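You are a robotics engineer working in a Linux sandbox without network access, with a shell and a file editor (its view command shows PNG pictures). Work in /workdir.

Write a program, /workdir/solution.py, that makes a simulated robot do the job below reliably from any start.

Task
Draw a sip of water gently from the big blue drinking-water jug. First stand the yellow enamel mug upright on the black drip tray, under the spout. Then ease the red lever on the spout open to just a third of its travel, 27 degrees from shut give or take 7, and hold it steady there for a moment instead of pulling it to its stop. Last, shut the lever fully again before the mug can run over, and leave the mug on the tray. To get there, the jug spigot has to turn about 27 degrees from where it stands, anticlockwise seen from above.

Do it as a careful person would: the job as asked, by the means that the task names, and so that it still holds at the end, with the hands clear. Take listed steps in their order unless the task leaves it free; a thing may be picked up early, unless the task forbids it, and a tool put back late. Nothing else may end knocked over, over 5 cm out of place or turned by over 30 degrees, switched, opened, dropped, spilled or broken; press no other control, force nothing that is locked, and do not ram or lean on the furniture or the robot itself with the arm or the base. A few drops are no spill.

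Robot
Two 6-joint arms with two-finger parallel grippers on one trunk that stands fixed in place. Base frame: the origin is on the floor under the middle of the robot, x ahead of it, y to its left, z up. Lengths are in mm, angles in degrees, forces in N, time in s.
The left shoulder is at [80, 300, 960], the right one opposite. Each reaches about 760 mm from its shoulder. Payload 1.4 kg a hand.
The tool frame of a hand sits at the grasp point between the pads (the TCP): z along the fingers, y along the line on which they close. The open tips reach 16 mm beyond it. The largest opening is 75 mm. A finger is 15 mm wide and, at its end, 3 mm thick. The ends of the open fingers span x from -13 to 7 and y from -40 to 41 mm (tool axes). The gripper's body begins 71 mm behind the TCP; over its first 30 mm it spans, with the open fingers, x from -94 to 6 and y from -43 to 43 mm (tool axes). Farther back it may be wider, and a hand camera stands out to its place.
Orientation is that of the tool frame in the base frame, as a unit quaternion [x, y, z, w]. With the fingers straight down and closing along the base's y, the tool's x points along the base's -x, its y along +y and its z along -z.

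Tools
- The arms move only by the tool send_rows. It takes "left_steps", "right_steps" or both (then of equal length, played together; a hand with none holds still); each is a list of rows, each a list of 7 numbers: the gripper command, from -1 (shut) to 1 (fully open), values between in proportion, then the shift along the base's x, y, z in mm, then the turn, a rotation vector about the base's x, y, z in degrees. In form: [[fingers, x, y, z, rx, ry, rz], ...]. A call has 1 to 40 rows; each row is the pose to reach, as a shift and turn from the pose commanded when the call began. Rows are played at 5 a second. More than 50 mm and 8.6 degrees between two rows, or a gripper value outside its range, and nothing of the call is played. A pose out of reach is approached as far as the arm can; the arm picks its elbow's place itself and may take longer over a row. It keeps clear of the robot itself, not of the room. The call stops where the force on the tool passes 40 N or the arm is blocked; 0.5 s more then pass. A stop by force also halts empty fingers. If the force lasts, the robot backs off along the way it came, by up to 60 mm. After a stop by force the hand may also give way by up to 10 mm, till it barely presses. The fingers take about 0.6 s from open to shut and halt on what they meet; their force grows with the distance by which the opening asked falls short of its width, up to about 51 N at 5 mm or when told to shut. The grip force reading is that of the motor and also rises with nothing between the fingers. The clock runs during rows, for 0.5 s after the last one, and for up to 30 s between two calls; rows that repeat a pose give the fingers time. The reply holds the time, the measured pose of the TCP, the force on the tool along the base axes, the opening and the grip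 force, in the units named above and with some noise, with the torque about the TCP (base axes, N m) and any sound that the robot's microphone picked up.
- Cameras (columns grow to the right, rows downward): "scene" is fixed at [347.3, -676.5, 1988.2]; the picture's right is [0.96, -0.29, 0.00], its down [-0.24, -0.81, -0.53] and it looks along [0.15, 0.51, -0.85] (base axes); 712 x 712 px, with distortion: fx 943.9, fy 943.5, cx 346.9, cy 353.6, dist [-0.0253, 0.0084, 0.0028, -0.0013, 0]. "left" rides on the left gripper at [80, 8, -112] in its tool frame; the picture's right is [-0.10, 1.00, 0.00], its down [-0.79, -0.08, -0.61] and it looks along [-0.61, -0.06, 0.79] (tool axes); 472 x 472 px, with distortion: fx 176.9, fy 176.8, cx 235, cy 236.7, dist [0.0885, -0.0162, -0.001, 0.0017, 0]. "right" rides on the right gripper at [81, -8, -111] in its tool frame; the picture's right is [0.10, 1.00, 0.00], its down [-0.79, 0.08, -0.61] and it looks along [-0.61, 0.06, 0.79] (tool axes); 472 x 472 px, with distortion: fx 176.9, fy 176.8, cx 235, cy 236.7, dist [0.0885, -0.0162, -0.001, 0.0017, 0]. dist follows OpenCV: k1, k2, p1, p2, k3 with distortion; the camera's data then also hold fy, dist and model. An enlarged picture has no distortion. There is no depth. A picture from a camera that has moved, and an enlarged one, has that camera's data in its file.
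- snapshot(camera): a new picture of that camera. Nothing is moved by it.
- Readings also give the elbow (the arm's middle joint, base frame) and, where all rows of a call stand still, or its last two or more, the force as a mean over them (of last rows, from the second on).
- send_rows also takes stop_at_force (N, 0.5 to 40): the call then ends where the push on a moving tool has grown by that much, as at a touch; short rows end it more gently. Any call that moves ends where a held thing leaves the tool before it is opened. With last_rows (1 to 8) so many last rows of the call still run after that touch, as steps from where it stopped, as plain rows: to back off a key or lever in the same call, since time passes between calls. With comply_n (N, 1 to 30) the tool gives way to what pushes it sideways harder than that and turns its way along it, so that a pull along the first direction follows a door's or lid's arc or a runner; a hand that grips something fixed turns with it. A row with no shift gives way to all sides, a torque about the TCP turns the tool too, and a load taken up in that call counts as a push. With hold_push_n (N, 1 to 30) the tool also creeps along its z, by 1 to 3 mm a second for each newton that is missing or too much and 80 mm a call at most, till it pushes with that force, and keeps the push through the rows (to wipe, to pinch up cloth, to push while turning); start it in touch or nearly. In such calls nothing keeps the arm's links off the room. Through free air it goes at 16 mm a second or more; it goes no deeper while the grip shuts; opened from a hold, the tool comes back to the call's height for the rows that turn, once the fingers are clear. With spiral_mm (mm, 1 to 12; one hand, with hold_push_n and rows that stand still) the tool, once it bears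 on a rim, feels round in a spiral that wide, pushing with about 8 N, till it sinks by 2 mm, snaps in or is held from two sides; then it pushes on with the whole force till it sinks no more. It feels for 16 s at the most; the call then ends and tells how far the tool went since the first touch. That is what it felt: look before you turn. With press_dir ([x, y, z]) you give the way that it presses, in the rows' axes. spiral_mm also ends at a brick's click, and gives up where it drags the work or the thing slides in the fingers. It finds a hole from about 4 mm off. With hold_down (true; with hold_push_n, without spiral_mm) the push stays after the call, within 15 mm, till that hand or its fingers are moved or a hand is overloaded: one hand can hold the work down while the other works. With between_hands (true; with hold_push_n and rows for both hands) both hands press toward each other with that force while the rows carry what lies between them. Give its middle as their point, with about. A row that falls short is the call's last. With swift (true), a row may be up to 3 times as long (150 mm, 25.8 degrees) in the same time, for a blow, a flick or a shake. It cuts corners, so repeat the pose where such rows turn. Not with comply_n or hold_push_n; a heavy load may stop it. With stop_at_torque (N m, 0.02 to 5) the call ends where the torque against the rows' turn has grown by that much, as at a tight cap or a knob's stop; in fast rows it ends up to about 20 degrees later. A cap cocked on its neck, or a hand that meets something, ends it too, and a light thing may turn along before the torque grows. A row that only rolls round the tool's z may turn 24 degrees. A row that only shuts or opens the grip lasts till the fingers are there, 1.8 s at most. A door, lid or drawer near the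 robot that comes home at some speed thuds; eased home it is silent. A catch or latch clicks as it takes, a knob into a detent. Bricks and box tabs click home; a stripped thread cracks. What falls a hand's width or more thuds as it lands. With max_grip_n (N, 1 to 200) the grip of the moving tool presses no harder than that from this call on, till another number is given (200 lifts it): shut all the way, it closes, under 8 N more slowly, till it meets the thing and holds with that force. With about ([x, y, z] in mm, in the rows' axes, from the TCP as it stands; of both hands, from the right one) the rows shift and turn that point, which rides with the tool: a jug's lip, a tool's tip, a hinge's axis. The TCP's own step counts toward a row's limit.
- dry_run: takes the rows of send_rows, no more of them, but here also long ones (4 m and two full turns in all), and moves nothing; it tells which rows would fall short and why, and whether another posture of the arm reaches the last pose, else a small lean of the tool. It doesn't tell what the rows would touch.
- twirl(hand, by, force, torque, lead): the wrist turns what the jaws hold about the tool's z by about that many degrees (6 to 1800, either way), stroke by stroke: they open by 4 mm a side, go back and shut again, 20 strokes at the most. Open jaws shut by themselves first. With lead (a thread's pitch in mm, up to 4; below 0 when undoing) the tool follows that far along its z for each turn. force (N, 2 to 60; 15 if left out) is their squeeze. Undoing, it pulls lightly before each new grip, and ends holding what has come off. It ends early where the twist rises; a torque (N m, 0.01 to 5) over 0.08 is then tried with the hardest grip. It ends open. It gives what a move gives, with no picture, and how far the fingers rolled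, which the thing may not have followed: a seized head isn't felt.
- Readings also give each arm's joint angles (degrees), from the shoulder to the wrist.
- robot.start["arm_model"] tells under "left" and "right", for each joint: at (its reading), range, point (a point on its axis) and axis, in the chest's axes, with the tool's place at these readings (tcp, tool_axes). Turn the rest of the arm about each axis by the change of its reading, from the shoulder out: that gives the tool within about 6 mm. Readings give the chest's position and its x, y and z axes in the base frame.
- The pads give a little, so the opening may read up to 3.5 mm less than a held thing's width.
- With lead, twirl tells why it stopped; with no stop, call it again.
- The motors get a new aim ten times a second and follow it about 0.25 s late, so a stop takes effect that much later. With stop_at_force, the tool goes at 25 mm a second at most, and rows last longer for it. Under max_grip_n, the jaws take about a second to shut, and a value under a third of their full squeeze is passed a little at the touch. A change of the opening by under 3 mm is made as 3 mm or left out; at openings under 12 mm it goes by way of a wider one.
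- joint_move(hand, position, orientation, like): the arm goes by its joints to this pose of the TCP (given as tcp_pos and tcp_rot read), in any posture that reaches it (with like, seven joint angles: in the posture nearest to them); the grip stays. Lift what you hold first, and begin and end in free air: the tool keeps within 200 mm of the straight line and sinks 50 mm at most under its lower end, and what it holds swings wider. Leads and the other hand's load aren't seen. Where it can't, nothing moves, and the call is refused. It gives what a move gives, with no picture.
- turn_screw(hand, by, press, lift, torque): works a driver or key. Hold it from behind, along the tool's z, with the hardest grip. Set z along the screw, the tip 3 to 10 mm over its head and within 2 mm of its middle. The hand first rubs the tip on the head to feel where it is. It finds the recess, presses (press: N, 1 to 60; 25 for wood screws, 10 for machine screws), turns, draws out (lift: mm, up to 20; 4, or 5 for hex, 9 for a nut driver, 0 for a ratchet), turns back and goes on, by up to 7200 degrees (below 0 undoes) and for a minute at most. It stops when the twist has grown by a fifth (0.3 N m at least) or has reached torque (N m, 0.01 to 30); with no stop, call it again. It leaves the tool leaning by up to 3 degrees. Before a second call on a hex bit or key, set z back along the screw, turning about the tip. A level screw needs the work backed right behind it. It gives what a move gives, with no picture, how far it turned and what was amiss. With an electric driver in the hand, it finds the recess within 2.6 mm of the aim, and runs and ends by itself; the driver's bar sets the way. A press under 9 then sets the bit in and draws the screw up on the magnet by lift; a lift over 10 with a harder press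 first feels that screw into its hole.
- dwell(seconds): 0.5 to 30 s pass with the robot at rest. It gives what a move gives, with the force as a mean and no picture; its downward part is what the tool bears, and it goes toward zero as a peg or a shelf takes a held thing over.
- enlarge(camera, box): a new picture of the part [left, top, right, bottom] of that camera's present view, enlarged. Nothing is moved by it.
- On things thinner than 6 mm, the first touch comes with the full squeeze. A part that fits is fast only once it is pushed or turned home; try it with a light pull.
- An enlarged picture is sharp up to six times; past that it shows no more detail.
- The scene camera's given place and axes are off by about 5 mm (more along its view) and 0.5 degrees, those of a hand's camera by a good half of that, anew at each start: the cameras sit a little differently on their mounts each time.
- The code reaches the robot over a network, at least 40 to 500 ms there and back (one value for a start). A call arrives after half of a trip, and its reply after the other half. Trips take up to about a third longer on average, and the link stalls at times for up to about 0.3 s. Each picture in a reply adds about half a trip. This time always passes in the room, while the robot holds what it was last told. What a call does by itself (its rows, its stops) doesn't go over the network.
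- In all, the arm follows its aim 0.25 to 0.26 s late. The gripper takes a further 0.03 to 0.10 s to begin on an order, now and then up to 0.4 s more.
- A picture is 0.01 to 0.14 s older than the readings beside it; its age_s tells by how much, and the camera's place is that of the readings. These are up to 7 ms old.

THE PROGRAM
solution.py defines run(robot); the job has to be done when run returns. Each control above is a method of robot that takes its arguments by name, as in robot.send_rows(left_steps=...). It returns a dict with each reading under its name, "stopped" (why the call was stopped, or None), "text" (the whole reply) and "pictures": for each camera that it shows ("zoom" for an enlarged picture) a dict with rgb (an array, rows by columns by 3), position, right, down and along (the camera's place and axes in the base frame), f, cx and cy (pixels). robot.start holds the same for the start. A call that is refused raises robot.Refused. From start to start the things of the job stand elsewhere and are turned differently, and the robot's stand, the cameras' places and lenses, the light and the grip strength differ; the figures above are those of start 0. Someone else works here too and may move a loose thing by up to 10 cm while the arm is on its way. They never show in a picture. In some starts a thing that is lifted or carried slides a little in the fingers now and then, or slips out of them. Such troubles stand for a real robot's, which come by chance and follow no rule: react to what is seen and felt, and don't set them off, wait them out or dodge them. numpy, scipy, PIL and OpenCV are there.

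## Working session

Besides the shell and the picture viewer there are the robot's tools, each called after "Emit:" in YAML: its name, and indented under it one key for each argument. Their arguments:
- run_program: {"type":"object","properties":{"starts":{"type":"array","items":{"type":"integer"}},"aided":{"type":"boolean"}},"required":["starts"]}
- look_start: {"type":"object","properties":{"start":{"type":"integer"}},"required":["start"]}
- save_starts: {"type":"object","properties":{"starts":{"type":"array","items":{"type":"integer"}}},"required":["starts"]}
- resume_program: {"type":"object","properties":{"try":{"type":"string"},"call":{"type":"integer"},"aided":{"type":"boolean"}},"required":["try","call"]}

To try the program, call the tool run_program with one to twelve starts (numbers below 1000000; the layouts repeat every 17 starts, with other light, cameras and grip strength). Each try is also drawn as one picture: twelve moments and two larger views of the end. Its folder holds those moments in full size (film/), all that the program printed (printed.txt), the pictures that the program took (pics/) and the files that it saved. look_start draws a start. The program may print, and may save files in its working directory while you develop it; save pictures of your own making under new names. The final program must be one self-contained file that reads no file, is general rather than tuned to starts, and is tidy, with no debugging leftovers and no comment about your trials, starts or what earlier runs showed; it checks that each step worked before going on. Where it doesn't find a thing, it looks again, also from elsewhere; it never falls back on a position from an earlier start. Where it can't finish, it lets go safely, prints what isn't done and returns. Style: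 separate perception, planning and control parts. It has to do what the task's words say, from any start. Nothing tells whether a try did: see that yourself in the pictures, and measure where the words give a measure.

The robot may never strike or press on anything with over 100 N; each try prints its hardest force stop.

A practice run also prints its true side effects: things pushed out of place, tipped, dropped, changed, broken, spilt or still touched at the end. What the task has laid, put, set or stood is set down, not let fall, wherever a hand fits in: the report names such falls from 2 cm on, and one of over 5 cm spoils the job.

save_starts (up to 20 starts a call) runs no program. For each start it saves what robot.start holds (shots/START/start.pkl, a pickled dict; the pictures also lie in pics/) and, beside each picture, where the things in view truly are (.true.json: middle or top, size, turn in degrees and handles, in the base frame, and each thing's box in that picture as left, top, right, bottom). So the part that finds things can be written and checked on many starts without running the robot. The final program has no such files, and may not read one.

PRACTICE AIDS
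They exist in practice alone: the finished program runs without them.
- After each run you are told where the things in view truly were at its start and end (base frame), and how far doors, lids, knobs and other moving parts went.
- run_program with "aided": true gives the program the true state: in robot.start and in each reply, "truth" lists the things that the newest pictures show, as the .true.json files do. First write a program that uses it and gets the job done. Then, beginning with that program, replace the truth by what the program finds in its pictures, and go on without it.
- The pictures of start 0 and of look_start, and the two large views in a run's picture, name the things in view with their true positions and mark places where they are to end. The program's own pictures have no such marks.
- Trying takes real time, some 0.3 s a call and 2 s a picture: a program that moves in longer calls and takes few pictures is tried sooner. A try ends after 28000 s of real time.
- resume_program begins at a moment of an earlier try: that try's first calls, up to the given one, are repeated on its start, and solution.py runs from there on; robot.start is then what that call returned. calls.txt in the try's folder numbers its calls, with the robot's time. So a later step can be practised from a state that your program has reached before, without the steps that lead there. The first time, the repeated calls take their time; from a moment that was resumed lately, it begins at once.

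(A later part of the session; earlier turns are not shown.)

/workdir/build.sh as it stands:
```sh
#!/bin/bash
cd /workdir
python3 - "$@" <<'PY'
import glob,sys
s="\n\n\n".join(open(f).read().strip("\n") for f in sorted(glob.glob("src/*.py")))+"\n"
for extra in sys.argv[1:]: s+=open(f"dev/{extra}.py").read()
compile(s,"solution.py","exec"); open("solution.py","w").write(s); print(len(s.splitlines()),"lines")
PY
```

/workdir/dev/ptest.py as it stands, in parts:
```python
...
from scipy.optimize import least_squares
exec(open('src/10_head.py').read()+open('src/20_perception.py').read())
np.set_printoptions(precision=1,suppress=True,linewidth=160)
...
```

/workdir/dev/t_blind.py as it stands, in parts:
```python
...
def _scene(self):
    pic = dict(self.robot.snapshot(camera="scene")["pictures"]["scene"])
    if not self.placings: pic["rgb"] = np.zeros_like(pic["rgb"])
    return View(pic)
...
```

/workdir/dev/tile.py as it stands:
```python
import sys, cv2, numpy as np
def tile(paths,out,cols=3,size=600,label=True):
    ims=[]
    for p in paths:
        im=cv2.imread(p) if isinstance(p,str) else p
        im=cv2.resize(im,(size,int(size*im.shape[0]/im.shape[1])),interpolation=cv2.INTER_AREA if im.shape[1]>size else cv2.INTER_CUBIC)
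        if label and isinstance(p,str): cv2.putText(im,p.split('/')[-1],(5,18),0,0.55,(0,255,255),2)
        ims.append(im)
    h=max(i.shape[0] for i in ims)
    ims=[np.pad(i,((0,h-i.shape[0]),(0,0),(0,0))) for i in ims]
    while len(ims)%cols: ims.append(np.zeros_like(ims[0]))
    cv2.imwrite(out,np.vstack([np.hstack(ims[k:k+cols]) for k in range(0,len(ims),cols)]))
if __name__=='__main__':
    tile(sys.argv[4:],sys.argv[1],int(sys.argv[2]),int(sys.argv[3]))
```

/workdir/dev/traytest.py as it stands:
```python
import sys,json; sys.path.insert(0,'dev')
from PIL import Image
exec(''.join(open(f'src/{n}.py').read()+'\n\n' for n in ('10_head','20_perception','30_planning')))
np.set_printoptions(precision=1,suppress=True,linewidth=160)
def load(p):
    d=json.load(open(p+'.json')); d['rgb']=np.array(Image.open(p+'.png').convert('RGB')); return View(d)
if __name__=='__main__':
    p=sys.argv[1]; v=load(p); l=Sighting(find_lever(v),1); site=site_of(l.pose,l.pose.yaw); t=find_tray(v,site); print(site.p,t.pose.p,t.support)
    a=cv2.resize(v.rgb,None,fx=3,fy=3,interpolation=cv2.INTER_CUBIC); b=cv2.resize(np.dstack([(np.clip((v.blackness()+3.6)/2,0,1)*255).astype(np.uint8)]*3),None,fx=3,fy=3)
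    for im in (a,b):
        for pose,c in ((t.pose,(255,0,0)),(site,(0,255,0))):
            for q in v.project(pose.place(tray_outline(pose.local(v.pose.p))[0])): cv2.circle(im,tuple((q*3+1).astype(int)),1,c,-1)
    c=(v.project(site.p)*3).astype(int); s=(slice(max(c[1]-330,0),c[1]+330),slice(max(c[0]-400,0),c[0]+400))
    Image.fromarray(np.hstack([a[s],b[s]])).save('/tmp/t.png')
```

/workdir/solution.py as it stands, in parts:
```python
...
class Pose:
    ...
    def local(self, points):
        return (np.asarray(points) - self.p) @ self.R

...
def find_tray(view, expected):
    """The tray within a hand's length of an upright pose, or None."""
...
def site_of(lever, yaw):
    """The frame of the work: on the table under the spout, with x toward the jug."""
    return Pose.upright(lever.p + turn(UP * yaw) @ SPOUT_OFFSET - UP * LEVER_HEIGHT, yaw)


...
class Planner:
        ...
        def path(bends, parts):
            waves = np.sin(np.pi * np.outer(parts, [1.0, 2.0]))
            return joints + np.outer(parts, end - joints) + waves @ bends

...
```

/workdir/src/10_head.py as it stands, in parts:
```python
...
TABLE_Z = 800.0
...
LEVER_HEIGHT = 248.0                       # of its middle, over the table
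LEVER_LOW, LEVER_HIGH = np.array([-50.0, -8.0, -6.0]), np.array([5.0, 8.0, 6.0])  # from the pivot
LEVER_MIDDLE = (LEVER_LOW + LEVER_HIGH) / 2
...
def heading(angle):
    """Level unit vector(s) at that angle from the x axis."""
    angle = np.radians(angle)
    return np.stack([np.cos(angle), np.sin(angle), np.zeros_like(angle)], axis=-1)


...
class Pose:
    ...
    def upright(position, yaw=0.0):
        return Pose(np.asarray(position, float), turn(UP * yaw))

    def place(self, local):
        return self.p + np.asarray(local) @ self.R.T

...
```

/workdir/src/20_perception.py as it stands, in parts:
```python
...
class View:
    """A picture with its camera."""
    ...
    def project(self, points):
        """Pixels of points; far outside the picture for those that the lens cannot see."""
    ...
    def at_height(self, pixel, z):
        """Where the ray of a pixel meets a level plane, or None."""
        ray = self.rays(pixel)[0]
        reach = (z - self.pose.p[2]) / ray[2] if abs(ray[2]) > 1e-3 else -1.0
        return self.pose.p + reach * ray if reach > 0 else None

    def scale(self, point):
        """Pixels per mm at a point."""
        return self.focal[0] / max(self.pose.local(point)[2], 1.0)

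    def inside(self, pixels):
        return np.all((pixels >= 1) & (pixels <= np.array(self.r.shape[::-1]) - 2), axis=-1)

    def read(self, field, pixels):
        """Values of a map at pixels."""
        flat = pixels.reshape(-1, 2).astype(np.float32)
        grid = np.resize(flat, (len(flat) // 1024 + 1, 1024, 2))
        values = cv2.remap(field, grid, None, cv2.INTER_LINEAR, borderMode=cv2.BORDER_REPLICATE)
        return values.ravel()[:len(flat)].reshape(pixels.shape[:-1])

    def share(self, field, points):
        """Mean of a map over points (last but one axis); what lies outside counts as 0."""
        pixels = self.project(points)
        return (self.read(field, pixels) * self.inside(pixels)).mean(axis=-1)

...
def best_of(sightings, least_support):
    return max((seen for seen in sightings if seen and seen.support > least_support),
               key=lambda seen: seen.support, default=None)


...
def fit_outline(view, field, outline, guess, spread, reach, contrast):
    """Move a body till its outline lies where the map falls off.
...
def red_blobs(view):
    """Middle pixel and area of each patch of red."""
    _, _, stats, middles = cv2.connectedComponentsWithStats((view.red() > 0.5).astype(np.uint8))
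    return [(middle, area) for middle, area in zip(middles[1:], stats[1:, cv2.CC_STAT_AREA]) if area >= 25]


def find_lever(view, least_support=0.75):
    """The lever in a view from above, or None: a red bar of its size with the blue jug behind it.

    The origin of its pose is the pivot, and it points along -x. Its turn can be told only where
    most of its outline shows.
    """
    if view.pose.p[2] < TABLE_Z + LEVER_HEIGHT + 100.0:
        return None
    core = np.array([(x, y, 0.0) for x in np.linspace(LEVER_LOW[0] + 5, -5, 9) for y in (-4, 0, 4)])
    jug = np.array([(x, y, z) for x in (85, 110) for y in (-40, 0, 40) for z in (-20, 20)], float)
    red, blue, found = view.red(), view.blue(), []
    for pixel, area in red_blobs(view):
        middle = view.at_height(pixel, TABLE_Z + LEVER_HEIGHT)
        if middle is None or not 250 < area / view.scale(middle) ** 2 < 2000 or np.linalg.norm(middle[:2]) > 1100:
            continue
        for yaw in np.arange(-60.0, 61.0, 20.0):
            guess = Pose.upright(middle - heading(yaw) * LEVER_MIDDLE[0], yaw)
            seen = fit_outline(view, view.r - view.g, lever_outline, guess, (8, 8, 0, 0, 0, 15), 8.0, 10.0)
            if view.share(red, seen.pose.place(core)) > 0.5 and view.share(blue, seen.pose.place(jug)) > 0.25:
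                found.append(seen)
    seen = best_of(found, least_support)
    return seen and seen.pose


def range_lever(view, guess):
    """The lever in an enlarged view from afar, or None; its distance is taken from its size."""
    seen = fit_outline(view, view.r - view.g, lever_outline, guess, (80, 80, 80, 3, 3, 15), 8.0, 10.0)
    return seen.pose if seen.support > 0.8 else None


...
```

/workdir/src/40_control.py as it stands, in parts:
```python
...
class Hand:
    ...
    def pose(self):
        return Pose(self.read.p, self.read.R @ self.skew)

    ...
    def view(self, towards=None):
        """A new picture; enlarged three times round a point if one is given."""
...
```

View /tmp/t.png

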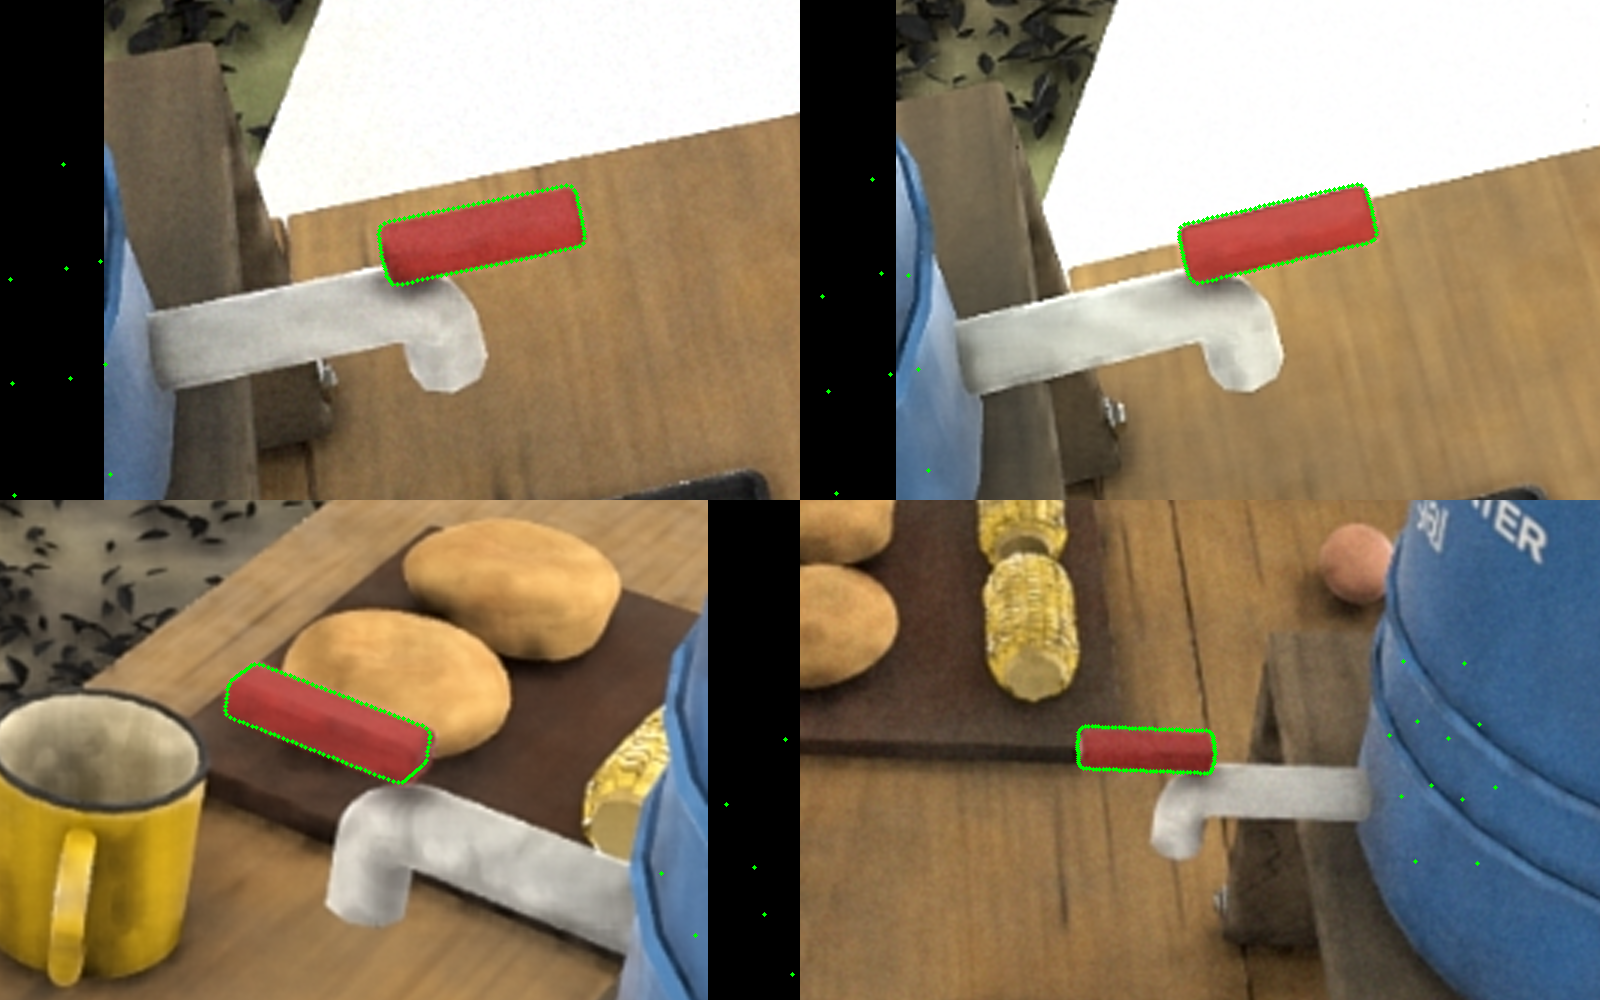

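```bash
cd /workdir; python3 - <<'E'
s=open('src/20_perception.py').read()
a=s.index('def find_lever(view'); b=s.index('def range_lever')
s=s[:a]+'''def fit_lever(view, guess, spread):
    return fit_outline(view, view.r - view.g, lever_outline, guess, spread, reach=8.0, contrast=10.0)


def find_lever(view, least_support=0.75):
    """The lever in a view from above, or None: a red bar of its size with the blue jug behind it.

    The origin of its pose is the pivot, and it points along -x. Its turn can be told only where
    most of its outline shows. Where the picture ends before the jug, the outline alone must do.
    """
    if view.pose.p[2] < TABLE_Z + LEVER_HEIGHT + 100.0:
        return None
    core = np.array([(x, y, 0.0) for x in np.linspace(LEVER_LOW[0] + 5, -5, 9) for y in (-4, 0, 4)])
    jug = np.array([(x, y, z) for x in (85, 110) for y in (-40, 0, 40) for z in (-20, 20)], float)
    spread, red, blue, bars = (8, 8, 0, 0, 0, 15), view.red(), view.blue(), []
    for pixel, area in red_blobs(view):
        middle = view.at_height(pixel, TABLE_Z + LEVER_HEIGHT)
        if middle is not None and 250 < area / view.scale(middle) ** 2 < 2000 and np.linalg.norm(middle[:2]) < 1100:
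            bars += [fit_lever(view, Pose.upright(middle - heading(yaw) * LEVER_MIDDLE[0], yaw), spread)
                     for yaw in np.arange(-60.0, 61.0, 20.0)]
    bars = [bar for bar in bars if view.share(red, bar.pose.place(core)) > 0.5]
    seen = best_of([bar for bar in bars if view.share(blue, bar.pose.place(jug)) > 0.25], least_support) \\
        or best_of([bar for bar in bars if view.inside(view.project(bar.pose.place(jug))).mean() < 0.5], 0.9)
    return seen and fit_lever(view, seen.pose, spread).pose


'''+s[b:]
s=s.replace('seen = fit_outline(view, view.r - view.g, lever_outline, guess, (80, 80, 80, 3, 3, 15), 8.0, 10.0)','seen = fit_lever(view, guess, (80, 80, 80, 3, 3, 15))')
open('src/20_perception.py','w').write(s)
E
./build.sh; python3 dev/firstlook.py 500 580; grep -o "yaw[-0-9.]*" /tmp/firstlook.txt | sed 's/yaw//' | sort -n | sed -n '1,4p;77,80p' | tr '\n' ' '; grep "^ *\(516\|520\|572\)\|!! \(516\|520\|572\)" /tmp/firstlook.txt; python3 dev/firstlook.py 0 57
cat > /tmp/g.py <<'E'
# false positives: paint the true lever out, and look in hand views
exec(open('dev/traytest.py').read().split("if __name__")[0])
import glob
from multiprocessing import Pool
def one(p):
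    d=json.load(open(p)); im=np.array(Image.open(p[:-5]+'.png').convert('RGB'))
    t=[x for x in json.load(open(p[:-5]+'.true.json'))['things'] if x['name']=='jug spigot']
    if t and 'box' in t[0]:
        l,u,r,b=t[0]['box']; im[max(u-15,0):b+15,max(l-15,0):r+15]=90
    d['rgb']=im; l=find_lever(View(d),0.5)
    return l and (p,l.p,l.yaw)
with Pool(2) as P: print([r for r in P.map(one,glob.glob('shots/*/pics/000_scene.json')) if r])
E
python3 /tmp/g.py
```

```text
1280 lines
!! 510 cam[ 262.  477. 1658.] lev[ 5. -0.] yaw-0.7 s1.00 tray[1. 1.] 1 mug found False true True parks[0, 0]
 514 cam[  150. -1353.  1830.] lev[-14. -16.] yaw-0.8 s1.00 tray[ 2. -1.] 1 mug[0. 1.] handle 0.31 right -1 68.0 80.0 40.0 relayFalse parks[2, 0]
!! 530 cam[ 224. -582. 1526.] lev[1. 3.] yaw1.5 s1.00 tray[48.  1.] 1 mug[4. 3.] handle 1.00 left -1 68.0 -15.0 -35.0 relayFalse parks[0, 0]
 536 cam[ -46.  369. 1666.] lev[-3.  4.] yaw-0.1 s1.00 tray[0. 1.] 0 mug[1. 2.] handle 1.00 right 1 68.0 70.0 45.0 relayFalse parks[0, 1]
 553 cam[ -59. -451. 1602.] lev[-1. -2.] yaw0.7 s1.00 tray[ 0. -1.] -0 mug[0. 1.] handle 1.00 right 1 68.0 70.0 45.0 relayFalse parks[2, 0]
!! 560 cam[ 147.  382. 1687.] lev[-3.  8.] yaw-0.3 s1.00 tray[-2.  3.] -0 mug found False true True parks[0, 0]
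 565 cam[-101.  486. 1577.] lev[ 7. -1.] yaw-0.2 s1.00 tray[0. 0.] 1 mug[-3. -2.] handle 1.00 right -1 68.0 70.0 40.0 relayFalse parks[0, 2]
 570 cam[ -74.  375. 1643.] lev[2. 0.] yaw-0.1 s1.00 tray[-1.  2.] 0 mug[-3.  3.] handle 1.00 right 1 68.0 70.0 45.0 relayFalse parks[0, 1]
-2.0 -1.4 -1.2 -1.1 1.0 1.2 1.2 1.5  516 cam[ 629.  550. 1631.] lev[-2. -5.] yaw0.4 s1.00 tray[ 0. -1.] -0 mug[-2. -1.] handle 1.00 left 1 68.0 -25.0 -25.0 relayFalse parks[0, 0]
 520 cam[ 704.  572. 1612.] lev[ -4. -11.] yaw0.6 s1.00 tray[-1.  2.] -0 mug[-2.  6.] handle 1.00 left 1 68.0 -20.0 -20.0 relayFalse parks[0, 0]
 572 cam[ 962. -596. 1442.] lev[-19.  24.] yaw-0.4 s0.96 tray[ 2. -7.] 1 mug[-4. -1.] handle 0.38 left -1 68.0 -50.0 -35.0 relayFalse parks[0, 0]
 9 cam[-117. -451. 1558.] lev[ 2. -1.] yaw0.7 s1.00 tray[ 2. -1.] -1 mug[4. 3.] handle 1.00 right 1 68.0 70.0 45.0 relayFalse parks[2, 0]
!! 20 cam[ 288.  453. 1690.] lev[1. 1.] yaw-0.3 s1.00 tray[2. 1.] 1 mug found False true True parks[0, 0]
 21 cam[ -67.  423. 1652.] lev[-2. -6.] yaw-0.7 s1.00 tray[ 3. -1.] 1 mug[ 2. -7.] handle 1.00 right -1 68.0 75.0 40.0 relayFalse parks[0, 1]
!! 22 cam[ 110.  421. 1612.] lev[ 2. -0.] yaw-0.1 s1.00 tray[ 1. -0.] 1 mug found False true True parks[0, 0]
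!! 41 cam[ 441. -644. 1557.] lev[-9.  1.] yaw0.4 s1.00 tray[-1.  0.] -0 mug found False true True parks[0, 0]
!! 50 cam[ 383. -713. 1455.] lev[0. 4.] yaw0.5 s1.00 tray[ 1. -3.] -1 mug found False true True parks[0, 0]
 55 cam[-249. -622. 1878.] lev[11.  5.] yaw0.7 s1.00 tray[ 3. -2.] -1 mug[0. 1.] handle 1.00 right -1 68.0 70.0 40.0 relayFalse parks[2, 0]
[('shots/27/pics/000_scene.json', array([  -8.6,  441.6, 1048. ]), -56.24003647497977), ('shots/525/pics/000_scene.json', array([ -56. ,  431.4, 1048. ]), -53.74130889571933), ('shots/43/pics/000_scene.json', array([ -75.6,  543.2, 1048. ]), -54.27111959071774), ('shots/531/pics/000_scene.json', array([-278. ,  322.2, 1048. ]), 2.213242144343789)]
```

```bash
cd /workdir; python3 - <<'E'
s=open('src/20_perception.py').read()
old="""        if middle is not None and 250 < area / view.scale(middle) ** 2 < 2000 and np.linalg.norm(middle[:2]) < 1100:
"""
new="""        if middle is not None and within_reach(middle) and 250 < area / view.scale(middle) ** 2 < 2000:
"""
assert old in s
s=s.replace(old,new)
s=s.replace('''def fit_lever(view''','''def within_reach(point):
    return point[0] > 200.0 and np.linalg.norm(point[:2]) < 1100.0


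def fit_lever(view''')
open('src/20_perception.py','w').write(s)
E
python3 /tmp/g.py; ./build.sh logwrap
```

```text
[]
1334 lines
```

Emit:
run_program:
  starts: [516,572,514,530,565,577,560,553]
  aided: true

```text
start 516: the program ran to its end; ended at 101 s after 71 calls; force stops 0; side effects: none; picture: runs/028_start516/film.png
truly, at the start (base frame, mm): enamel mug middle [486.0, 73.0, 840.0], turned 151.0 degrees; drip tray top [675.0, -10.0, 804.0], turned -90.0 degrees; jug spigot middle [662.0, -10.0, 1048.0], turned to 0.0 degrees (shut 0.0, open 80.0); burger bun middle [529.0, 355.0, 835.0]; burger bun middle [530.0, 470.0, 835.0]; bread board middle [580.0, 410.0, 807.0], turned -90.0 degrees; drip tray middle [675.0, -10.0, 806.0], turned -90.0 degrees
truly, at the end (base frame, mm): enamel mug middle [659.0, 0.0, 844.0], turned 155.0 degrees; drip tray top [675.0, -10.0, 804.0], turned -90.0 degrees; jug spigot middle [662.0, -10.0, 1048.0], turned to -0.0 degrees (shut 0.0, open 80.0)
truly, parts that move: jug spigot turns from 0 (shut) to 80 (open) degrees: 0 at the start, 0 to 28.1 on the way, -0 at the end
Done: a sip is in the mug and the lever is shut.

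start 572: the program ran to its end; ended at 133 s after 77 calls; force stops 0; side effects: none; picture: runs/028_start572/film.png
truly, at the start (base frame, mm): enamel mug middle [552.0, 155.0, 840.0], turned -64.0 degrees; drip tray top [725.0, -10.0, 804.0], turned -90.0 degrees; jug spigot middle [712.0, -10.0, 1048.0], turned to 0.0 degrees (shut 0.0, open 80.0); burger bun middle [579.0, 355.0, 835.0]; burger bun middle [580.0, 470.0, 835.0]; bread board middle [630.0, 410.0, 807.0], turned -90.0 degrees; corn cob middle [700.0, 355.0, 838.0], turned -90.0 degrees; drip tray middle [725.0, -10.0, 806.0], turned -90.0 degrees
truly, at the end (base frame, mm): enamel mug middle [737.0, -25.0, 844.0], turned -49.0 degrees; drip tray top [725.0, -10.0, 804.0], turned -90.0 degrees; jug spigot middle [712.0, -10.0, 1048.0], turned to -0.0 degrees (shut 0.0, open 80.0); burger bun middle [580.0, 470.0, 835.0]; burger bun middle [579.0, 355.0, 835.0]; bread board middle [630.0, 410.0, 807.0], turned -90.0 degrees; corn cob middle [700.0, 355.0, 838.0], turned -90.0 degrees
truly, parts that move: jug spigot turns from 0 (shut) to 80 (open) degrees: 0 at the start, 0 to 27.5 on the way, -0 at the end
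Done: a sip is in the mug and the lever is shut.

start 514: the program ran to its end; ended at 132 s after 77 calls; force stops 0; side effects: none; picture: runs/028_start514/film.png
truly, at the start (base frame, mm): enamel mug middle [267.0, 80.0, 840.0], turned 156.0 degrees; drip tray top [475.0, -10.0, 804.0], turned -90.0 degrees; jug spigot middle [462.0, -10.0, 1048.0], turned to 0.0 degrees (shut 0.0, open 80.0); corn cob middle [450.0, 355.0, 838.0], turned -90.0 degrees; burger bun middle [329.0, 355.0, 835.0]; bread board middle [380.0, 410.0, 807.0], turned -90.0 degrees; corn cob middle [450.0, 470.0, 838.0], turned -90.0 degrees; burger bun middle [330.0, 470.0, 835.0]; egg middle [650.0, 450.0, 821.0], turned -90.0 degrees; drip tray middle [475.0, -10.0, 806.0], turned -90.0 degrees
truly, at the end (base frame, mm): enamel mug middle [468.0, 5.0, 844.0], turned 112.0 degrees; drip tray top [475.0, -10.0, 804.0], turned -90.0 degrees; jug spigot middle [462.0, -10.0, 1048.0], turned to -0.0 degrees (shut 0.0, open 80.0); burger bun middle [330.0, 470.0, 835.0]; corn cob middle [450.0, 470.0, 838.0], turned -90.0 degrees; burger bun middle [329.0, 355.0, 835.0]; bread board middle [380.0, 410.0, 807.0], turned -90.0 degrees; corn cob middle [450.0, 355.0, 838.0], turned -90.0 degrees; cream jug middle [380.0, 766.0, 870.0], turned -90.0 degrees; egg middle [650.0, 450.0, 821.0], turned -90.0 degrees; churn crank middle [670.0, 720.0, 1010.0], turned to 0.0 degrees (shut 0.0, open 360.0); churn lid middle [666.0, 770.0, 974.0], turned to -0.0 degrees (shut 0.0, open 100.0)
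truly, parts that move: jug spigot turns from 0 (shut) to 80 (open) degrees: 0 at the start, 0 to 28.2 on the way, -0 at the end; churn crank turns from 0 (shut) to 360 (open) degrees: 0 at the start, 0 to 0 on the way, 0 at the end; churn lid turns from 0 (shut) to 100 (open) degrees: -0 at the start, -0 to -0 on the way, -0 at the end; water jug flip cap turns from 0 (shut) to 120 (open) degrees: -0 at the start, -0 to -0 on the way, -0 at the end
Done: a sip is in the mug and the lever is shut.

start 530: the program ran to its end; ended at 119 s after 81 calls; force stops 0; side effects: none; picture: runs/028_start530/film.png
truly, at the start (base frame, mm): enamel mug middle [615.0, 235.0, 840.0], turned 106.0 degrees; drip tray top [675.0, 40.0, 804.0], turned -90.0 degrees; jug spigot middle [662.0, 40.0, 1048.0], turned to 0.0 degrees (shut 0.0, open 80.0); burger bun middle [529.0, 405.0, 835.0]; bread board middle [580.0, 460.0, 807.0], turned -90.0 degrees; burger bun middle [530.0, 520.0, 835.0]; corn cob middle [650.0, 405.0, 838.0], turned -90.0 degrees; corn cob middle [650.0, 520.0, 838.0], turned -90.0 degrees; drip tray middle [675.0, 40.0, 806.0], turned -90.0 degrees
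truly, at the end (base frame, mm): enamel mug middle [675.0, 55.0, 844.0], turned 85.0 degrees; drip tray top [675.0, 40.0, 804.0], turned -90.0 degrees; jug spigot middle [662.0, 40.0, 1048.0], turned to -0.0 degrees (shut 0.0, open 80.0); burger bun middle [530.0, 520.0, 835.0]; burger bun middle [529.0, 405.0, 835.0]; bread board middle [580.0, 460.0, 807.0], turned -90.0 degrees; corn cob middle [650.0, 520.0, 838.0], turned -90.0 degrees; corn cob middle [650.0, 405.0, 838.0], turned -90.0 degrees
truly, parts that move: jug spigot turns from 0 (shut) to 80 (open) degrees: 0 at the start, 0 to 28 on the way, -0 at the end
Done: a sip is in the mug and the lever is shut.

start 565: the program ran to its end; ended at 122 s after 72 calls; force stops 0; side effects: none; picture: runs/028_start565/film.png
truly, at the start (base frame, mm): enamel mug middle [267.0, 80.0, 840.0], turned 156.0 degrees; drip tray top [475.0, -10.0, 804.0], turned -90.0 degrees; jug spigot middle [462.0, -10.0, 1048.0], turned to 0.0 degrees (shut 0.0, open 80.0); corn cob middle [450.0, 355.0, 838.0], turned -90.0 degrees; burger bun middle [329.0, 355.0, 835.0]; bread board middle [380.0, 410.0, 807.0], turned -90.0 degrees; corn cob middle [450.0, 470.0, 838.0], turned -90.0 degrees; burger bun middle [330.0, 470.0, 835.0]; drip tray middle [475.0, -10.0, 806.0], turned -90.0 degrees
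truly, at the end (base frame, mm): enamel mug middle [467.0, 4.0, 844.0], turned 124.0 degrees; drip tray top [475.0, -10.0, 804.0], turned -90.0 degrees; jug spigot middle [462.0, -10.0, 1048.0], turned to -0.0 degrees (shut 0.0, open 80.0); burger bun middle [330.0, 470.0, 835.0]; corn cob middle [450.0, 470.0, 838.0], turned -90.0 degrees; bread board middle [380.0, 410.0, 807.0], turned -90.0 degrees; burger bun middle [329.0, 355.0, 835.0]; corn cob middle [450.0, 355.0, 838.0], turned -90.0 degrees
truly, parts that move: jug spigot turns from 0 (shut) to 80 (open) degrees: 0 at the start, 0 to 28.1 on the way, -0 at the end; churn crank turns from 0 (shut) to 360 (open) degrees: 0 at the start, 0 to 0 on the way, 0 at the end; churn lid turns from 0 (shut) to 100 (open) degrees: -0 at the start, -0 to -0 on the way, -0 at the end
Setback: the mug is not where it was expected
Done: a sip is in the mug and the lever is shut.

start 577: the program ran to its end; ended at 143 s after 96 calls; force stops 0; side effects: none; picture: runs/028_start577/film.png
truly, at the start (base frame, mm): enamel mug middle [488.0, 198.0, 840.0], turned 89.0 degrees; drip tray top [725.0, -10.0, 804.0], turned -90.0 degrees; jug spigot middle [712.0, -10.0, 1048.0], turned to 0.0 degrees (shut 0.0, open 80.0); burger bun middle [579.0, 355.0, 835.0]; burger bun middle [580.0, 470.0, 835.0]; bread board middle [630.0, 410.0, 807.0], turned -90.0 degrees; corn cob middle [700.0, 355.0, 838.0], turned -90.0 degrees; corn cob middle [700.0, 470.0, 838.0], turned -90.0 degrees; drip tray middle [725.0, -10.0, 806.0], turned -90.0 degrees
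truly, at the end (base frame, mm): enamel mug middle [740.0, -2.0, 844.0], turned 34.0 degrees; drip tray top [725.0, -10.0, 804.0], turned -90.0 degrees; jug spigot middle [712.0, -10.0, 1048.0], turned to -0.0 degrees (shut 0.0, open 80.0); burger bun middle [580.0, 470.0, 835.0]; burger bun middle [579.0, 355.0, 835.0]; bread board middle [630.0, 410.0, 807.0], turned -90.0 degrees; corn cob middle [700.0, 470.0, 838.0], turned -90.0 degrees; corn cob middle [700.0, 355.0, 838.0], turned -90.0 degrees; cream jug middle [630.0, 766.0, 870.0], turned -90.0 degrees
truly, parts that move: jug spigot turns from 0 (shut) to 80 (open) degrees: 0 at the start, 0 to 28 on the way, -0 at the end; water jug flip cap turns from 0 (shut) to 120 (open) degrees: -0 at the start, -0 to -0 on the way, -0 at the end
Setback: the mug has moved
Done: a sip is in the mug and the lever is shut.

start 560: the program ran to its end; ended at 124 s after 87 calls; force stops 0; side effects: none; picture: runs/028_start560/film.png
truly, at the start (base frame, mm): enamel mug middle [488.0, 198.0, 840.0], turned 89.0 degrees; drip tray top [725.0, -10.0, 804.0], turned -90.0 degrees; jug spigot middle [712.0, -10.0, 1048.0], turned to 0.0 degrees (shut 0.0, open 80.0); burger bun middle [579.0, 355.0, 835.0]; burger bun middle [580.0, 470.0, 835.0]; bread board middle [630.0, 410.0, 807.0], turned -90.0 degrees; corn cob middle [700.0, 355.0, 838.0], turned -90.0 degrees; corn cob middle [700.0, 470.0, 838.0], turned -90.0 degrees; drip tray middle [725.0, -10.0, 806.0], turned -90.0 degrees
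truly, at the end (base frame, mm): enamel mug middle [737.0, 6.0, 844.0], turned 66.0 degrees; drip tray top [725.0, -10.0, 804.0], turned -90.0 degrees; jug spigot middle [712.0, -10.0, 1048.0], turned to -0.0 degrees (shut 0.0, open 80.0); burger bun middle [580.0, 470.0, 835.0]; burger bun middle [579.0, 355.0, 835.0]; bread board middle [630.0, 410.0, 807.0], turned -90.0 degrees; corn cob middle [700.0, 470.0, 838.0], turned -90.0 degrees; corn cob middle [700.0, 355.0, 838.0], turned -90.0 degrees
truly, parts that move: jug spigot turns from 0 (shut) to 80 (open) degrees: 0 at the start, 0 to 28.1 on the way, -0 at the end
Done: a sip is in the mug and the lever is shut.

start 553: the program ran to its end; ended at 139 s after 80 calls; force stops 0; side effects: none; picture: runs/028_start553/film.png
truly, at the start (base frame, mm): enamel mug middle [331.0, 135.0, 840.0], turned -5.0 degrees; drip tray top [475.0, -10.0, 804.0], turned -90.0 degrees; jug spigot middle [462.0, -10.0, 1048.0], turned to 0.0 degrees (shut 0.0, open 80.0); corn cob middle [450.0, 355.0, 838.0], turned -90.0 degrees; burger bun middle [329.0, 355.0, 835.0]; bread board middle [380.0, 410.0, 807.0], turned -90.0 degrees; corn cob middle [450.0, 470.0, 838.0], turned -90.0 degrees; burger bun middle [330.0, 470.0, 835.0]; egg middle [670.0, 370.0, 821.0], turned -90.0 degrees; egg middle [650.0, 450.0, 821.0], turned -90.0 degrees; drip tray middle [475.0, -10.0, 806.0], turned -90.0 degrees; enamel bowl middle [800.0, 370.0, 828.0], turned 121.0 degrees
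truly, at the end (base frame, mm): enamel mug middle [493.0, -12.0, 844.0], turned -19.0 degrees; drip tray top [475.0, -10.0, 804.0], turned -90.0 degrees; jug spigot middle [462.0, -10.0, 1048.0], turned to -0.0 degrees (shut 0.0, open 80.0); burger bun middle [330.0, 470.0, 835.0]; corn cob middle [450.0, 470.0, 838.0], turned -90.0 degrees; burger bun middle [329.0, 355.0, 835.0]; bread board middle [380.0, 410.0, 807.0], turned -90.0 degrees; corn cob middle [450.0, 355.0, 838.0], turned -90.0 degrees; cream jug middle [380.0, 766.0, 870.0], turned -90.0 degrees; egg middle [650.0, 450.0, 821.0], turned -90.0 degrees; churn crank middle [670.0, 720.0, 1010.0], turned to 0.0 degrees (shut 0.0, open 360.0); egg middle [670.0, 370.0, 821.0], turned -90.0 degrees; churn lid middle [666.0, 770.0, 974.0], turned to -0.0 degrees (shut 0.0, open 100.0)
truly, parts that move: jug spigot turns from 0 (shut) to 80 (open) degrees: 0 at the start, 0 to 27.3 on the way, -0 at the end; churn crank turns from 0 (shut) to 360 (open) degrees: 0 at the start, 0 to 0 on the way, 0 at the end; churn lid turns from 0 (shut) to 100 (open) degrees: -0 at the start, -0 to -0 on the way, -0 at the end
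Done: a sip is in the mug and the lever is shut.
```

```bash
cd /workdir; for k in 565 577; do echo == $k; python3 - $k <<'E'
import re,sys
prev=None;L=open(f'runs/028_start{sys.argv[1]}/log.txt').read().splitlines(); n=0
for i,l in enumerate(L):
    m=re.search(r'MUG \[\s*([-\d.]+)\s+([-\d.]+)',l)
    if m:
        p=(float(m[1]),float(m[2]))
        if prev and abs(p[0]-prev[0])+abs(p[1]-prev[1])>5 and 'carry' not in l and 'set_down' not in l:
            print('\n'.join(x[:230] for x in L[max(i-2,0):i+3])); print()
        prev=p
E
done; python3 dev/sum.py 028 2>/dev/null | cut -c1-200
```

```text
== 565
       find_lever_ahead [ 478.4  -10.3 1053. ] rv[ 1.8 -0.6 -1.1] s1.00 
 12 send_rows move_mug>face_mug>move                     t22.8 r n2 d[-36.9  -0.9  -3.7] p[ 369.9   -4.4 1051.7] az-0.8 tilt80.3 roll4.0 w49.9 F[3.9 6.6 1.4] | MUG [284.8  72.1 840. ] y156 t0 z800.0 | T[475. -10.] | LEV 0.0
 13 send_rows move_mug>face_mug>travel                   t27.9 r n20 d[ -88.2  -18.4 -107.8] p[280.9 -22.6 947.2] az69.1 tilt69.3 roll2.7 w34.1 F[-0.5  1.   2. ] | MUG [304.1  16.7 840. ] y158 t0 z800.0 | T[475. -10.] | LEV 0.0
 14 snapshot  face_mug>see_mug>view                      | MUG [305.1  12.7 840. ] y158 t0 z800.0 | T[475. -10.] | LEV 0.0
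       find_mug [304.   21.  809.2] rv[ 1.  -1.7  0. ] s0.75 

       see_mug [301.2  19.2 808.2] rv[ 0.3 -0.5 -0. ] arg160.0 skew[ 0.3  1.7 -2.9]
       note_mug None foot[-167.3   29.5    0. ] h160.0(4.2) sureTrue
 15 send_rows survey>park>travel                         t34.6 r n26 d[  61.4 -461.2   72.2] p[ 342.1 -484.  1010.7] az-36.3 tilt50.5 roll2.9 w74.6 F[-0.1  0.6 -2.1] | MUG [316.4 -17.3 840. ] y161 t0 z800.0 | T[475. -10.] | LEV 0.
 16 snapshot  _run_code>survey>scene                     | MUG [316.4 -17.3 840. ] y161 t0 z800.0 | T[475. -10.] | LEV 0.0
       find_lever [ 492.3  -10.8 1048. ] rv[ 0.   0.  -0.1] 

== 577
       see_mug [493.1 182.9 799.3] rv[-0.3  0.1 -0. ] arg-124.0 skew[-0.3 -1.   2. ]
       note_mug None foot[-240.2  191.4    0. ] h88.0(0.8) sureTrue
 18 send_rows move_mug>meet_mug>move                     t31.8 r n9 d[ 23.8  62.7 -24.1] p[524.9 146.6 911. ] az70.8 tilt67.7 roll-2.9 w33.9 F[-5.4 -4.6  1. ] | MUG [501.3 120.5 840. ] y88 t0 z800.0 | T[725. -10.] | LEV 0.0
 19 send_rows move_mug>meet_mug>move                     t32.8 r n2 d[-4.1  1.1 -7.7] p[521.4 147.9 903.9] az70.6 tilt66.6 roll-2.2 w33.9 F[-0.8 -0.6  0.6] | MUG [501.3 120.5 840. ] y88 t0 z800.0 | T[725. -10.] | LEV 0.0
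 20 snapshot  meet_mug>see_mug>view                      | MUG [501.3 120.5 840. ] y88 t0 z800.0 | T[725. -10.] | LEV 0.0

       find_mug [507.8 118.9 799.9] rv[ 0.3 -0.3  0. ] s0.69 
       see_mug [507.5 118.6 800. ] rv[ 0.1 -0.1  0. ] arg32.0 skew[-0.   1.2  1.2]
 34 send_rows _run_code>move_mug>grip                    t59.9 r n3 d[0. 0. 0.] p[544.6 107.1 880.4] az70.3 tilt69.5 roll-1.2 w4.8 F[-2.9 -2.2  1.9] | MUG [504.6 126.6 843. ] y83 t3 z799.0 | T[725. -10.] | LEV 0.0
 35 snapshot  carry_mug>check_hold>view                  | MUG [504.6 126.6 843. ] y83 t3 z799.0 | T[725. -10.] | LEV 0.0
       check_hold [71.3 38.6 35.1] rv[ 68.3 -97.2 -43.9] world [511.  126.5 801.3] lean 2.3

== runs/028_start514 Done: a sip is in the mug and the lever is shut.
   foot[-190. 82.7 0. ] h156.0(0.6) sureFalse true None
     5 snapshot  _run_code>survey>scene                     find_mug None
     8 snapshot  _run_code>survey>scene                     find_mug None
   foot[-188.8 86.3 0. ] h160.0(6.3) sureTrue true ([-190.0, 82.0], 156, 0)
    right (cost=(6.090322768822831), side=-1, tilt=68.0, pick_azimuth=(75.0), place_azimuth=(40.0)) [0. 0. 0.]
   foot[-183.6 89. 0. ] h160.0(7.3) sureTrue true ([-190.0, 82.0], 156, 0)
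  mug moved  27 _run_code>move_mug>grip [284.8, 72.1, 840.0] -> ([287.2, 75.8, 841.0], 152, 1, 800.0)
  mug moved  51 move_mug>leave_mug>grip [473.2, -16.7, 847.0] -> ([475.9, -11.8, 844.0], 114, 0, 804.0)
   holds (w,lean,true) [(3.8, 1, 1), (3.8, 1, 1), (3.8, 2, 2), (3.2, 4, 4), (3.2, 4, 4), (3.2, 4, 4), (3.2, 4, 4), (3.2, 4, 4)] z [9, 21, 22, 29, 30, 35, 31, 23, 16]
   foot[1.5 7. 0. ] h124.0(3.6) sureTrue true ([0.0, -3.0], 112, 0)
   foot[1.9 6.5 0. ] h120.0(1.8) sureTrue true ([0.0, -3.0], 112, 0)
   lever (az,true,F) -1.1/0.0/4 19.3/20.0/3 27.3/28.1/4 None/28.2/None -3.3/-0.0/11 calls  77
== runs/028_start516 Done: a sip is in the mug and the lever is shut.
   foot[-173.6 72.4 0. ] h144.0(6.3) sureFalse true None
   foot[-173.4 72.5 0. ] h144.0(10.7) sureTrue true ([-172.0, 74.0], 151, 0)
    left (cost=(3.252978702506954), side=1, tilt=68.0, pick_azimuth=(-25.0), place_azimuth=(-25.0)) [0. 0. 0.]
   foot[-167.1 72.2 0. ] h144.0(7.5) sureTrue true ([-172.0, 74.0], 151, 0)
   holds (w,lean,true) [(4.7, 1, 0), (4.7, 2, 1), (4.5, 2, 1), (4.5, 2, 1), (4.5, 2, 1), (4.5, 2, 1), (4.5, 1, 1)] z [2, 19, 33, 20, 28, 28, 18, 11]
   foot[ 0.4 -1.3 0. ] h148.0(10.1) sureTrue true ([2.0, 2.0], 155, 0)
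   foot[ 1.5 -3. 0. ] h152.0(12.0) sureTrue true ([2.0, 2.0], 155, 0)
   lever (az,true,F) -0.5/-0.0/3 20.4/20.2/4 27.9/27.8/5 None/28.1/None -2.5/-0.0/10 calls  71
== runs/028_start530 Done: a sip is in the mug and the lever is shut.
   foot[-50.2 179.5 0. ] h108.0(3.5) sureFalse true None
   foot[-51.1 179.7 0. ] h108.0(5.9) sureTrue true ([-55.0, 176.0], 106, 0)
    left (cost=(3.325001569412843), side=-1, tilt=68.0, pick_azimuth=(-15.0), place_azimuth=(-25.0)) [0. 0. 0.]
   foot[-45.7 174.8 0. ] h108.0(8.5) sureTrue true ([-55.0, 176.0], 106, 0)
  mug moved  25 _run_code>move_mug>grip [620.4, 216.3, 840.0] -> ([627.4, 214.0, 843.0], 103, 6, 797.0)
   holds (w,lean,true) [(5.1, 5, 6), (4.8, 6, 5), (4.8, 6, 6), (4.8, 5, 5), (4.8, 7, 6), (4.8, 6, 6), (4.8, 6, 5), (4.8, 6, 5)] z [1, 14, 22, 38, 31, 24, 23, 27, 31, 30, 21, 13]
   foot[0.9 1.2 0. ] h96.0(4.9) sureTrue true ([-2.0, -4.0], 85, 0)
   foot[1.1 1. 0. ] h88.0(3.8) sureTrue true ([-2.0, -4.0], 85, 0)
   lever (az,true,F) 0.8/0.0/9 20.8/19.8/7 28.8/27.9/8 None/28.0/None -1.2/-0.0/13 calls  81
== runs/028_start553 Done: a sip is in the mug and the lever is shut.
   foot[-163. 147.6 0. ] h-4.0(4.4) sureFalse true None
   foot[-163.2 147.6 0. ] h-4.0(7.4) sureTrue true ([-163.0, 147.0], -5, 0)
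    right (cost=(3.7654348103843907), side=1, tilt=68.0, pick_azimuth=(70.0), place_azimuth=(45.0)) [ 0. -0.  0.]
   foot[-158.2 159.1 0. ] h-4.0(5.8) sureTrue true ([-163.0, 147.0], -5, 0)
  mug moved  25 _run_code>move_mug>grip [311.6, 136.7, 840.0] -> ([313.5, 144.3, 841.0], 2, 1, 800.0)
  mug moved  52 move_mug>leave_mug>grip [472.9, -7.7, 846.0] -> ([475.7, -5.3, 844.0], -20, 0, 804.0)
   holds (w,lean,true) [(4.5, 2, 1), (4.5, 2, 0), (4.5, 2, 1), (4.5, 2, 1), (4.5, 2, 1), (4.5, 2, 1), (4.5, 2, 2), (4.5, 2, 2), (4.5, 3, 2)] z [5, 18, 24, 32, 34, 29, 33, 27, 25, 19]
   foot[2.8 6. 0. ] h-24.0(7.6) sureTrue true ([-0.0, 4.0], -19, 0)
   foot[3. 6.1 0. ] h-24.0(10.2) sureTrue true ([-0.0, 4.0], -19, 0)
   lever (az,true,F) 0.8/-0.0/1 22.0/20.4/3 28.8/27.2/2 None/27.3/None -1.3/-0.0/7 calls  80
== runs/028_start560 Done: a sip is in the mug and the lever is shut.
```

```bash
cd /workdir; ls runs/028_start514/pics/*_scene.png; python3 dev/tile.py /tmp/t.png 3 520 $(ls runs/028_start514/pics/*_scene.png | head -6); python3 dev/sum.py 028 2>/dev/null | grep -A14 "start572\|start560" | cut -c1-160 | head -34
```

```text
runs/028_start514/pics/000_scene.png
runs/028_start514/pics/007_scene.png
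runs/028_start514/pics/011_scene.png
runs/028_start514/pics/015_scene.png
runs/028_start514/pics/072_scene.png
runs/028_start514/pics/083_scene.png
runs/028_start514/pics/095_scene.png
== runs/028_start560 Done: a sip is in the mug and the lever is shut.
```

View /tmp/t.png

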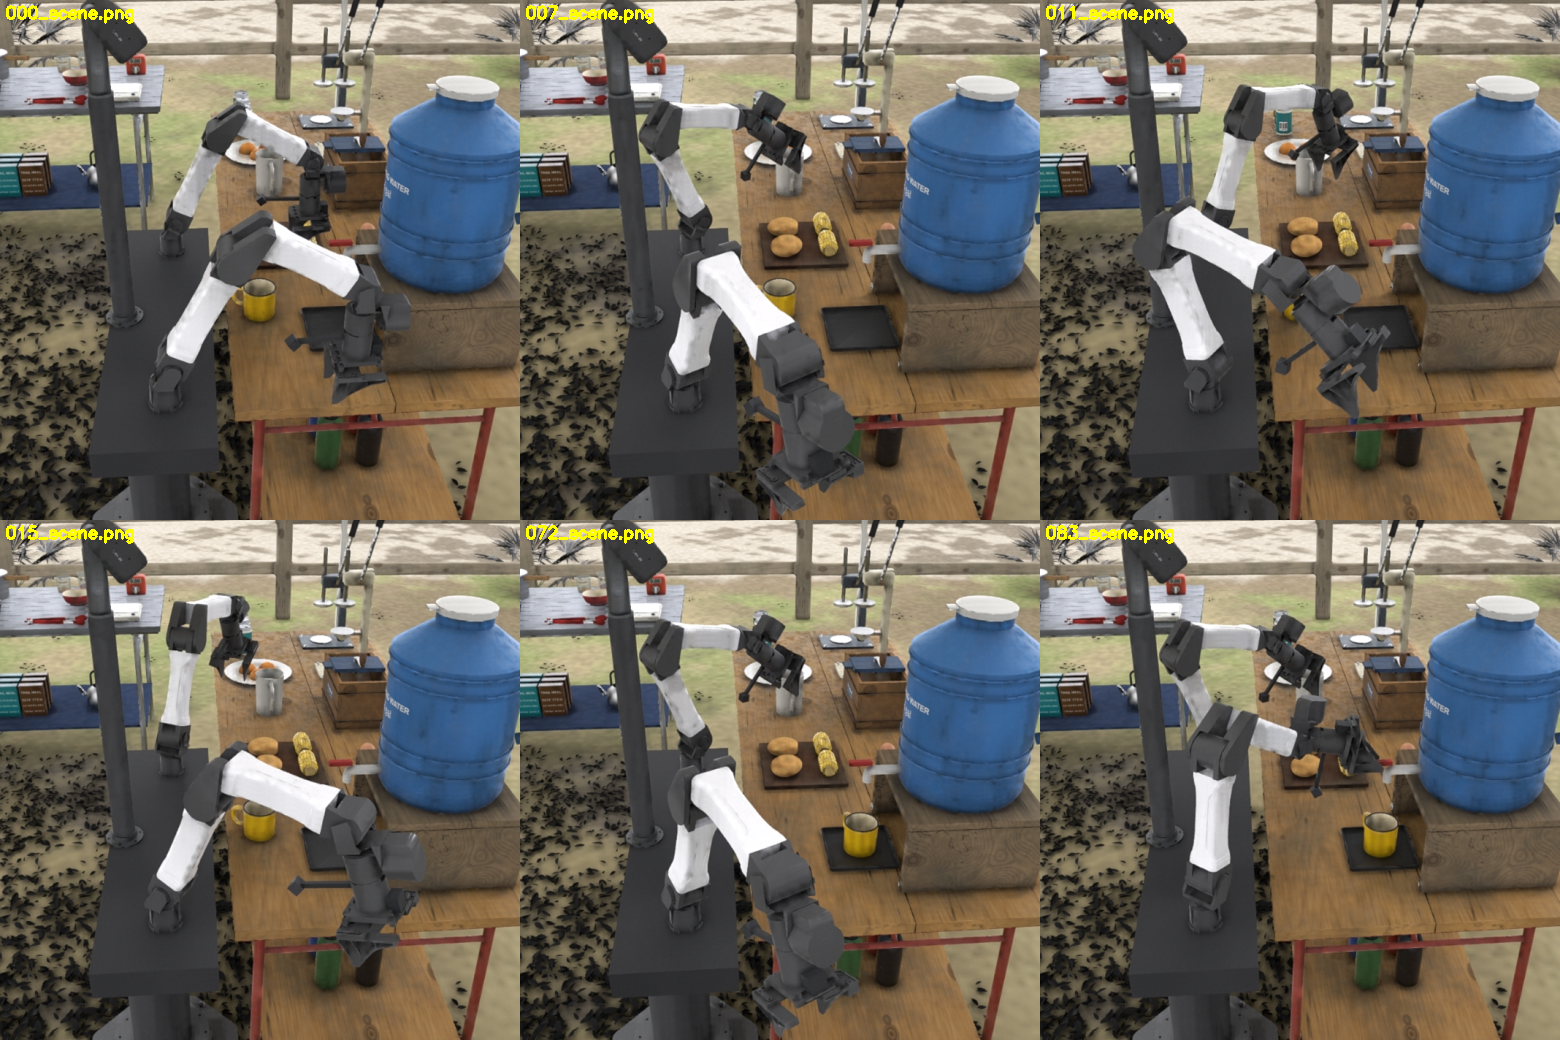

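```bash
cd /workdir; ./build.sh; cat > /tmp/h.py <<'E'
import sys,json,glob,re; sys.path.insert(0,'.')
from solution import *
from PIL import Image
from multiprocessing import Pool
def load(p):
    d=json.load(open(p+'.json')); d['rgb']=np.array(Image.open(p+'.png').convert('RGB')); return View(d)
def one(p):
    v=load(p[:-5]); l=find_lever(v)
    if not l: return None
    s=site_of(l,l.yaw); t=find_tray(v,s)
    return (p,t.support,np.abs(s.local(t.pose.p)[:2]).max()) if t else (p,0,0)
ps=glob.glob('shots/*/pics/000_scene.json')+glob.glob('runs/02[238]_*/pics/*_scene.json')
with Pool(2) as P: R=[r for r in P.map(one,ps) if r]
a=np.array([r[1:] for r in R]); print(len(a))
for lo,hi in ((0,.01),(.01,.5),(.5,.6),(.6,.7),(.7,.8),(.8,.9),(.9,1.01)):
    m=(a[:,0]>=lo)&(a[:,0]<hi); print(lo,hi,m.sum(),np.sort(a[m,1])[::-1][:8].round())
print([r for r in R if r[2]>12 or r[1]==0])
E
python3 /tmp/h.py
```

```text
1284 lines
243
0 0.01 2 [0. 0.]
0.01 0.5 5 [11.  8.  4.  2.  1.]
0.5 0.6 11 [48. 48.  7.  4.  4.  4.  2.  2.]
0.6 0.7 56 [10.  7.  7.  7.  7.  7.  7.  7.]
0.7 0.8 14 [4. 4. 3. 3. 3. 2. 2. 2.]
0.8 0.9 38 [5. 4. 4. 4. 3. 3. 3. 3.]
0.9 1.01 117 [8. 8. 7. 7. 7. 7. 4. 4.]
[('shots/530/pics/000_scene.json', 0.5958582730620551, np.float64(47.635131065356404)), ('runs/022_start208/pics/078_scene.json', 0, 0), ('runs/022_start208/pics/006_scene.json', 0, 0), ('runs/028_start530/pics/000_scene.json', 0.5958582730620551, np.float64(47.635131065356404))]
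```

```bash
cd /workdir; ./build.sh; cp solution.py dev/solution_v3.py; awk 'length>120' solution.py; grep -n "open(\|truth\|dev only" solution.py; python3 -m pyflakes solution.py 2>&1 | head
```

```text
1284 lines
python3.13: No module named pyflakes
```

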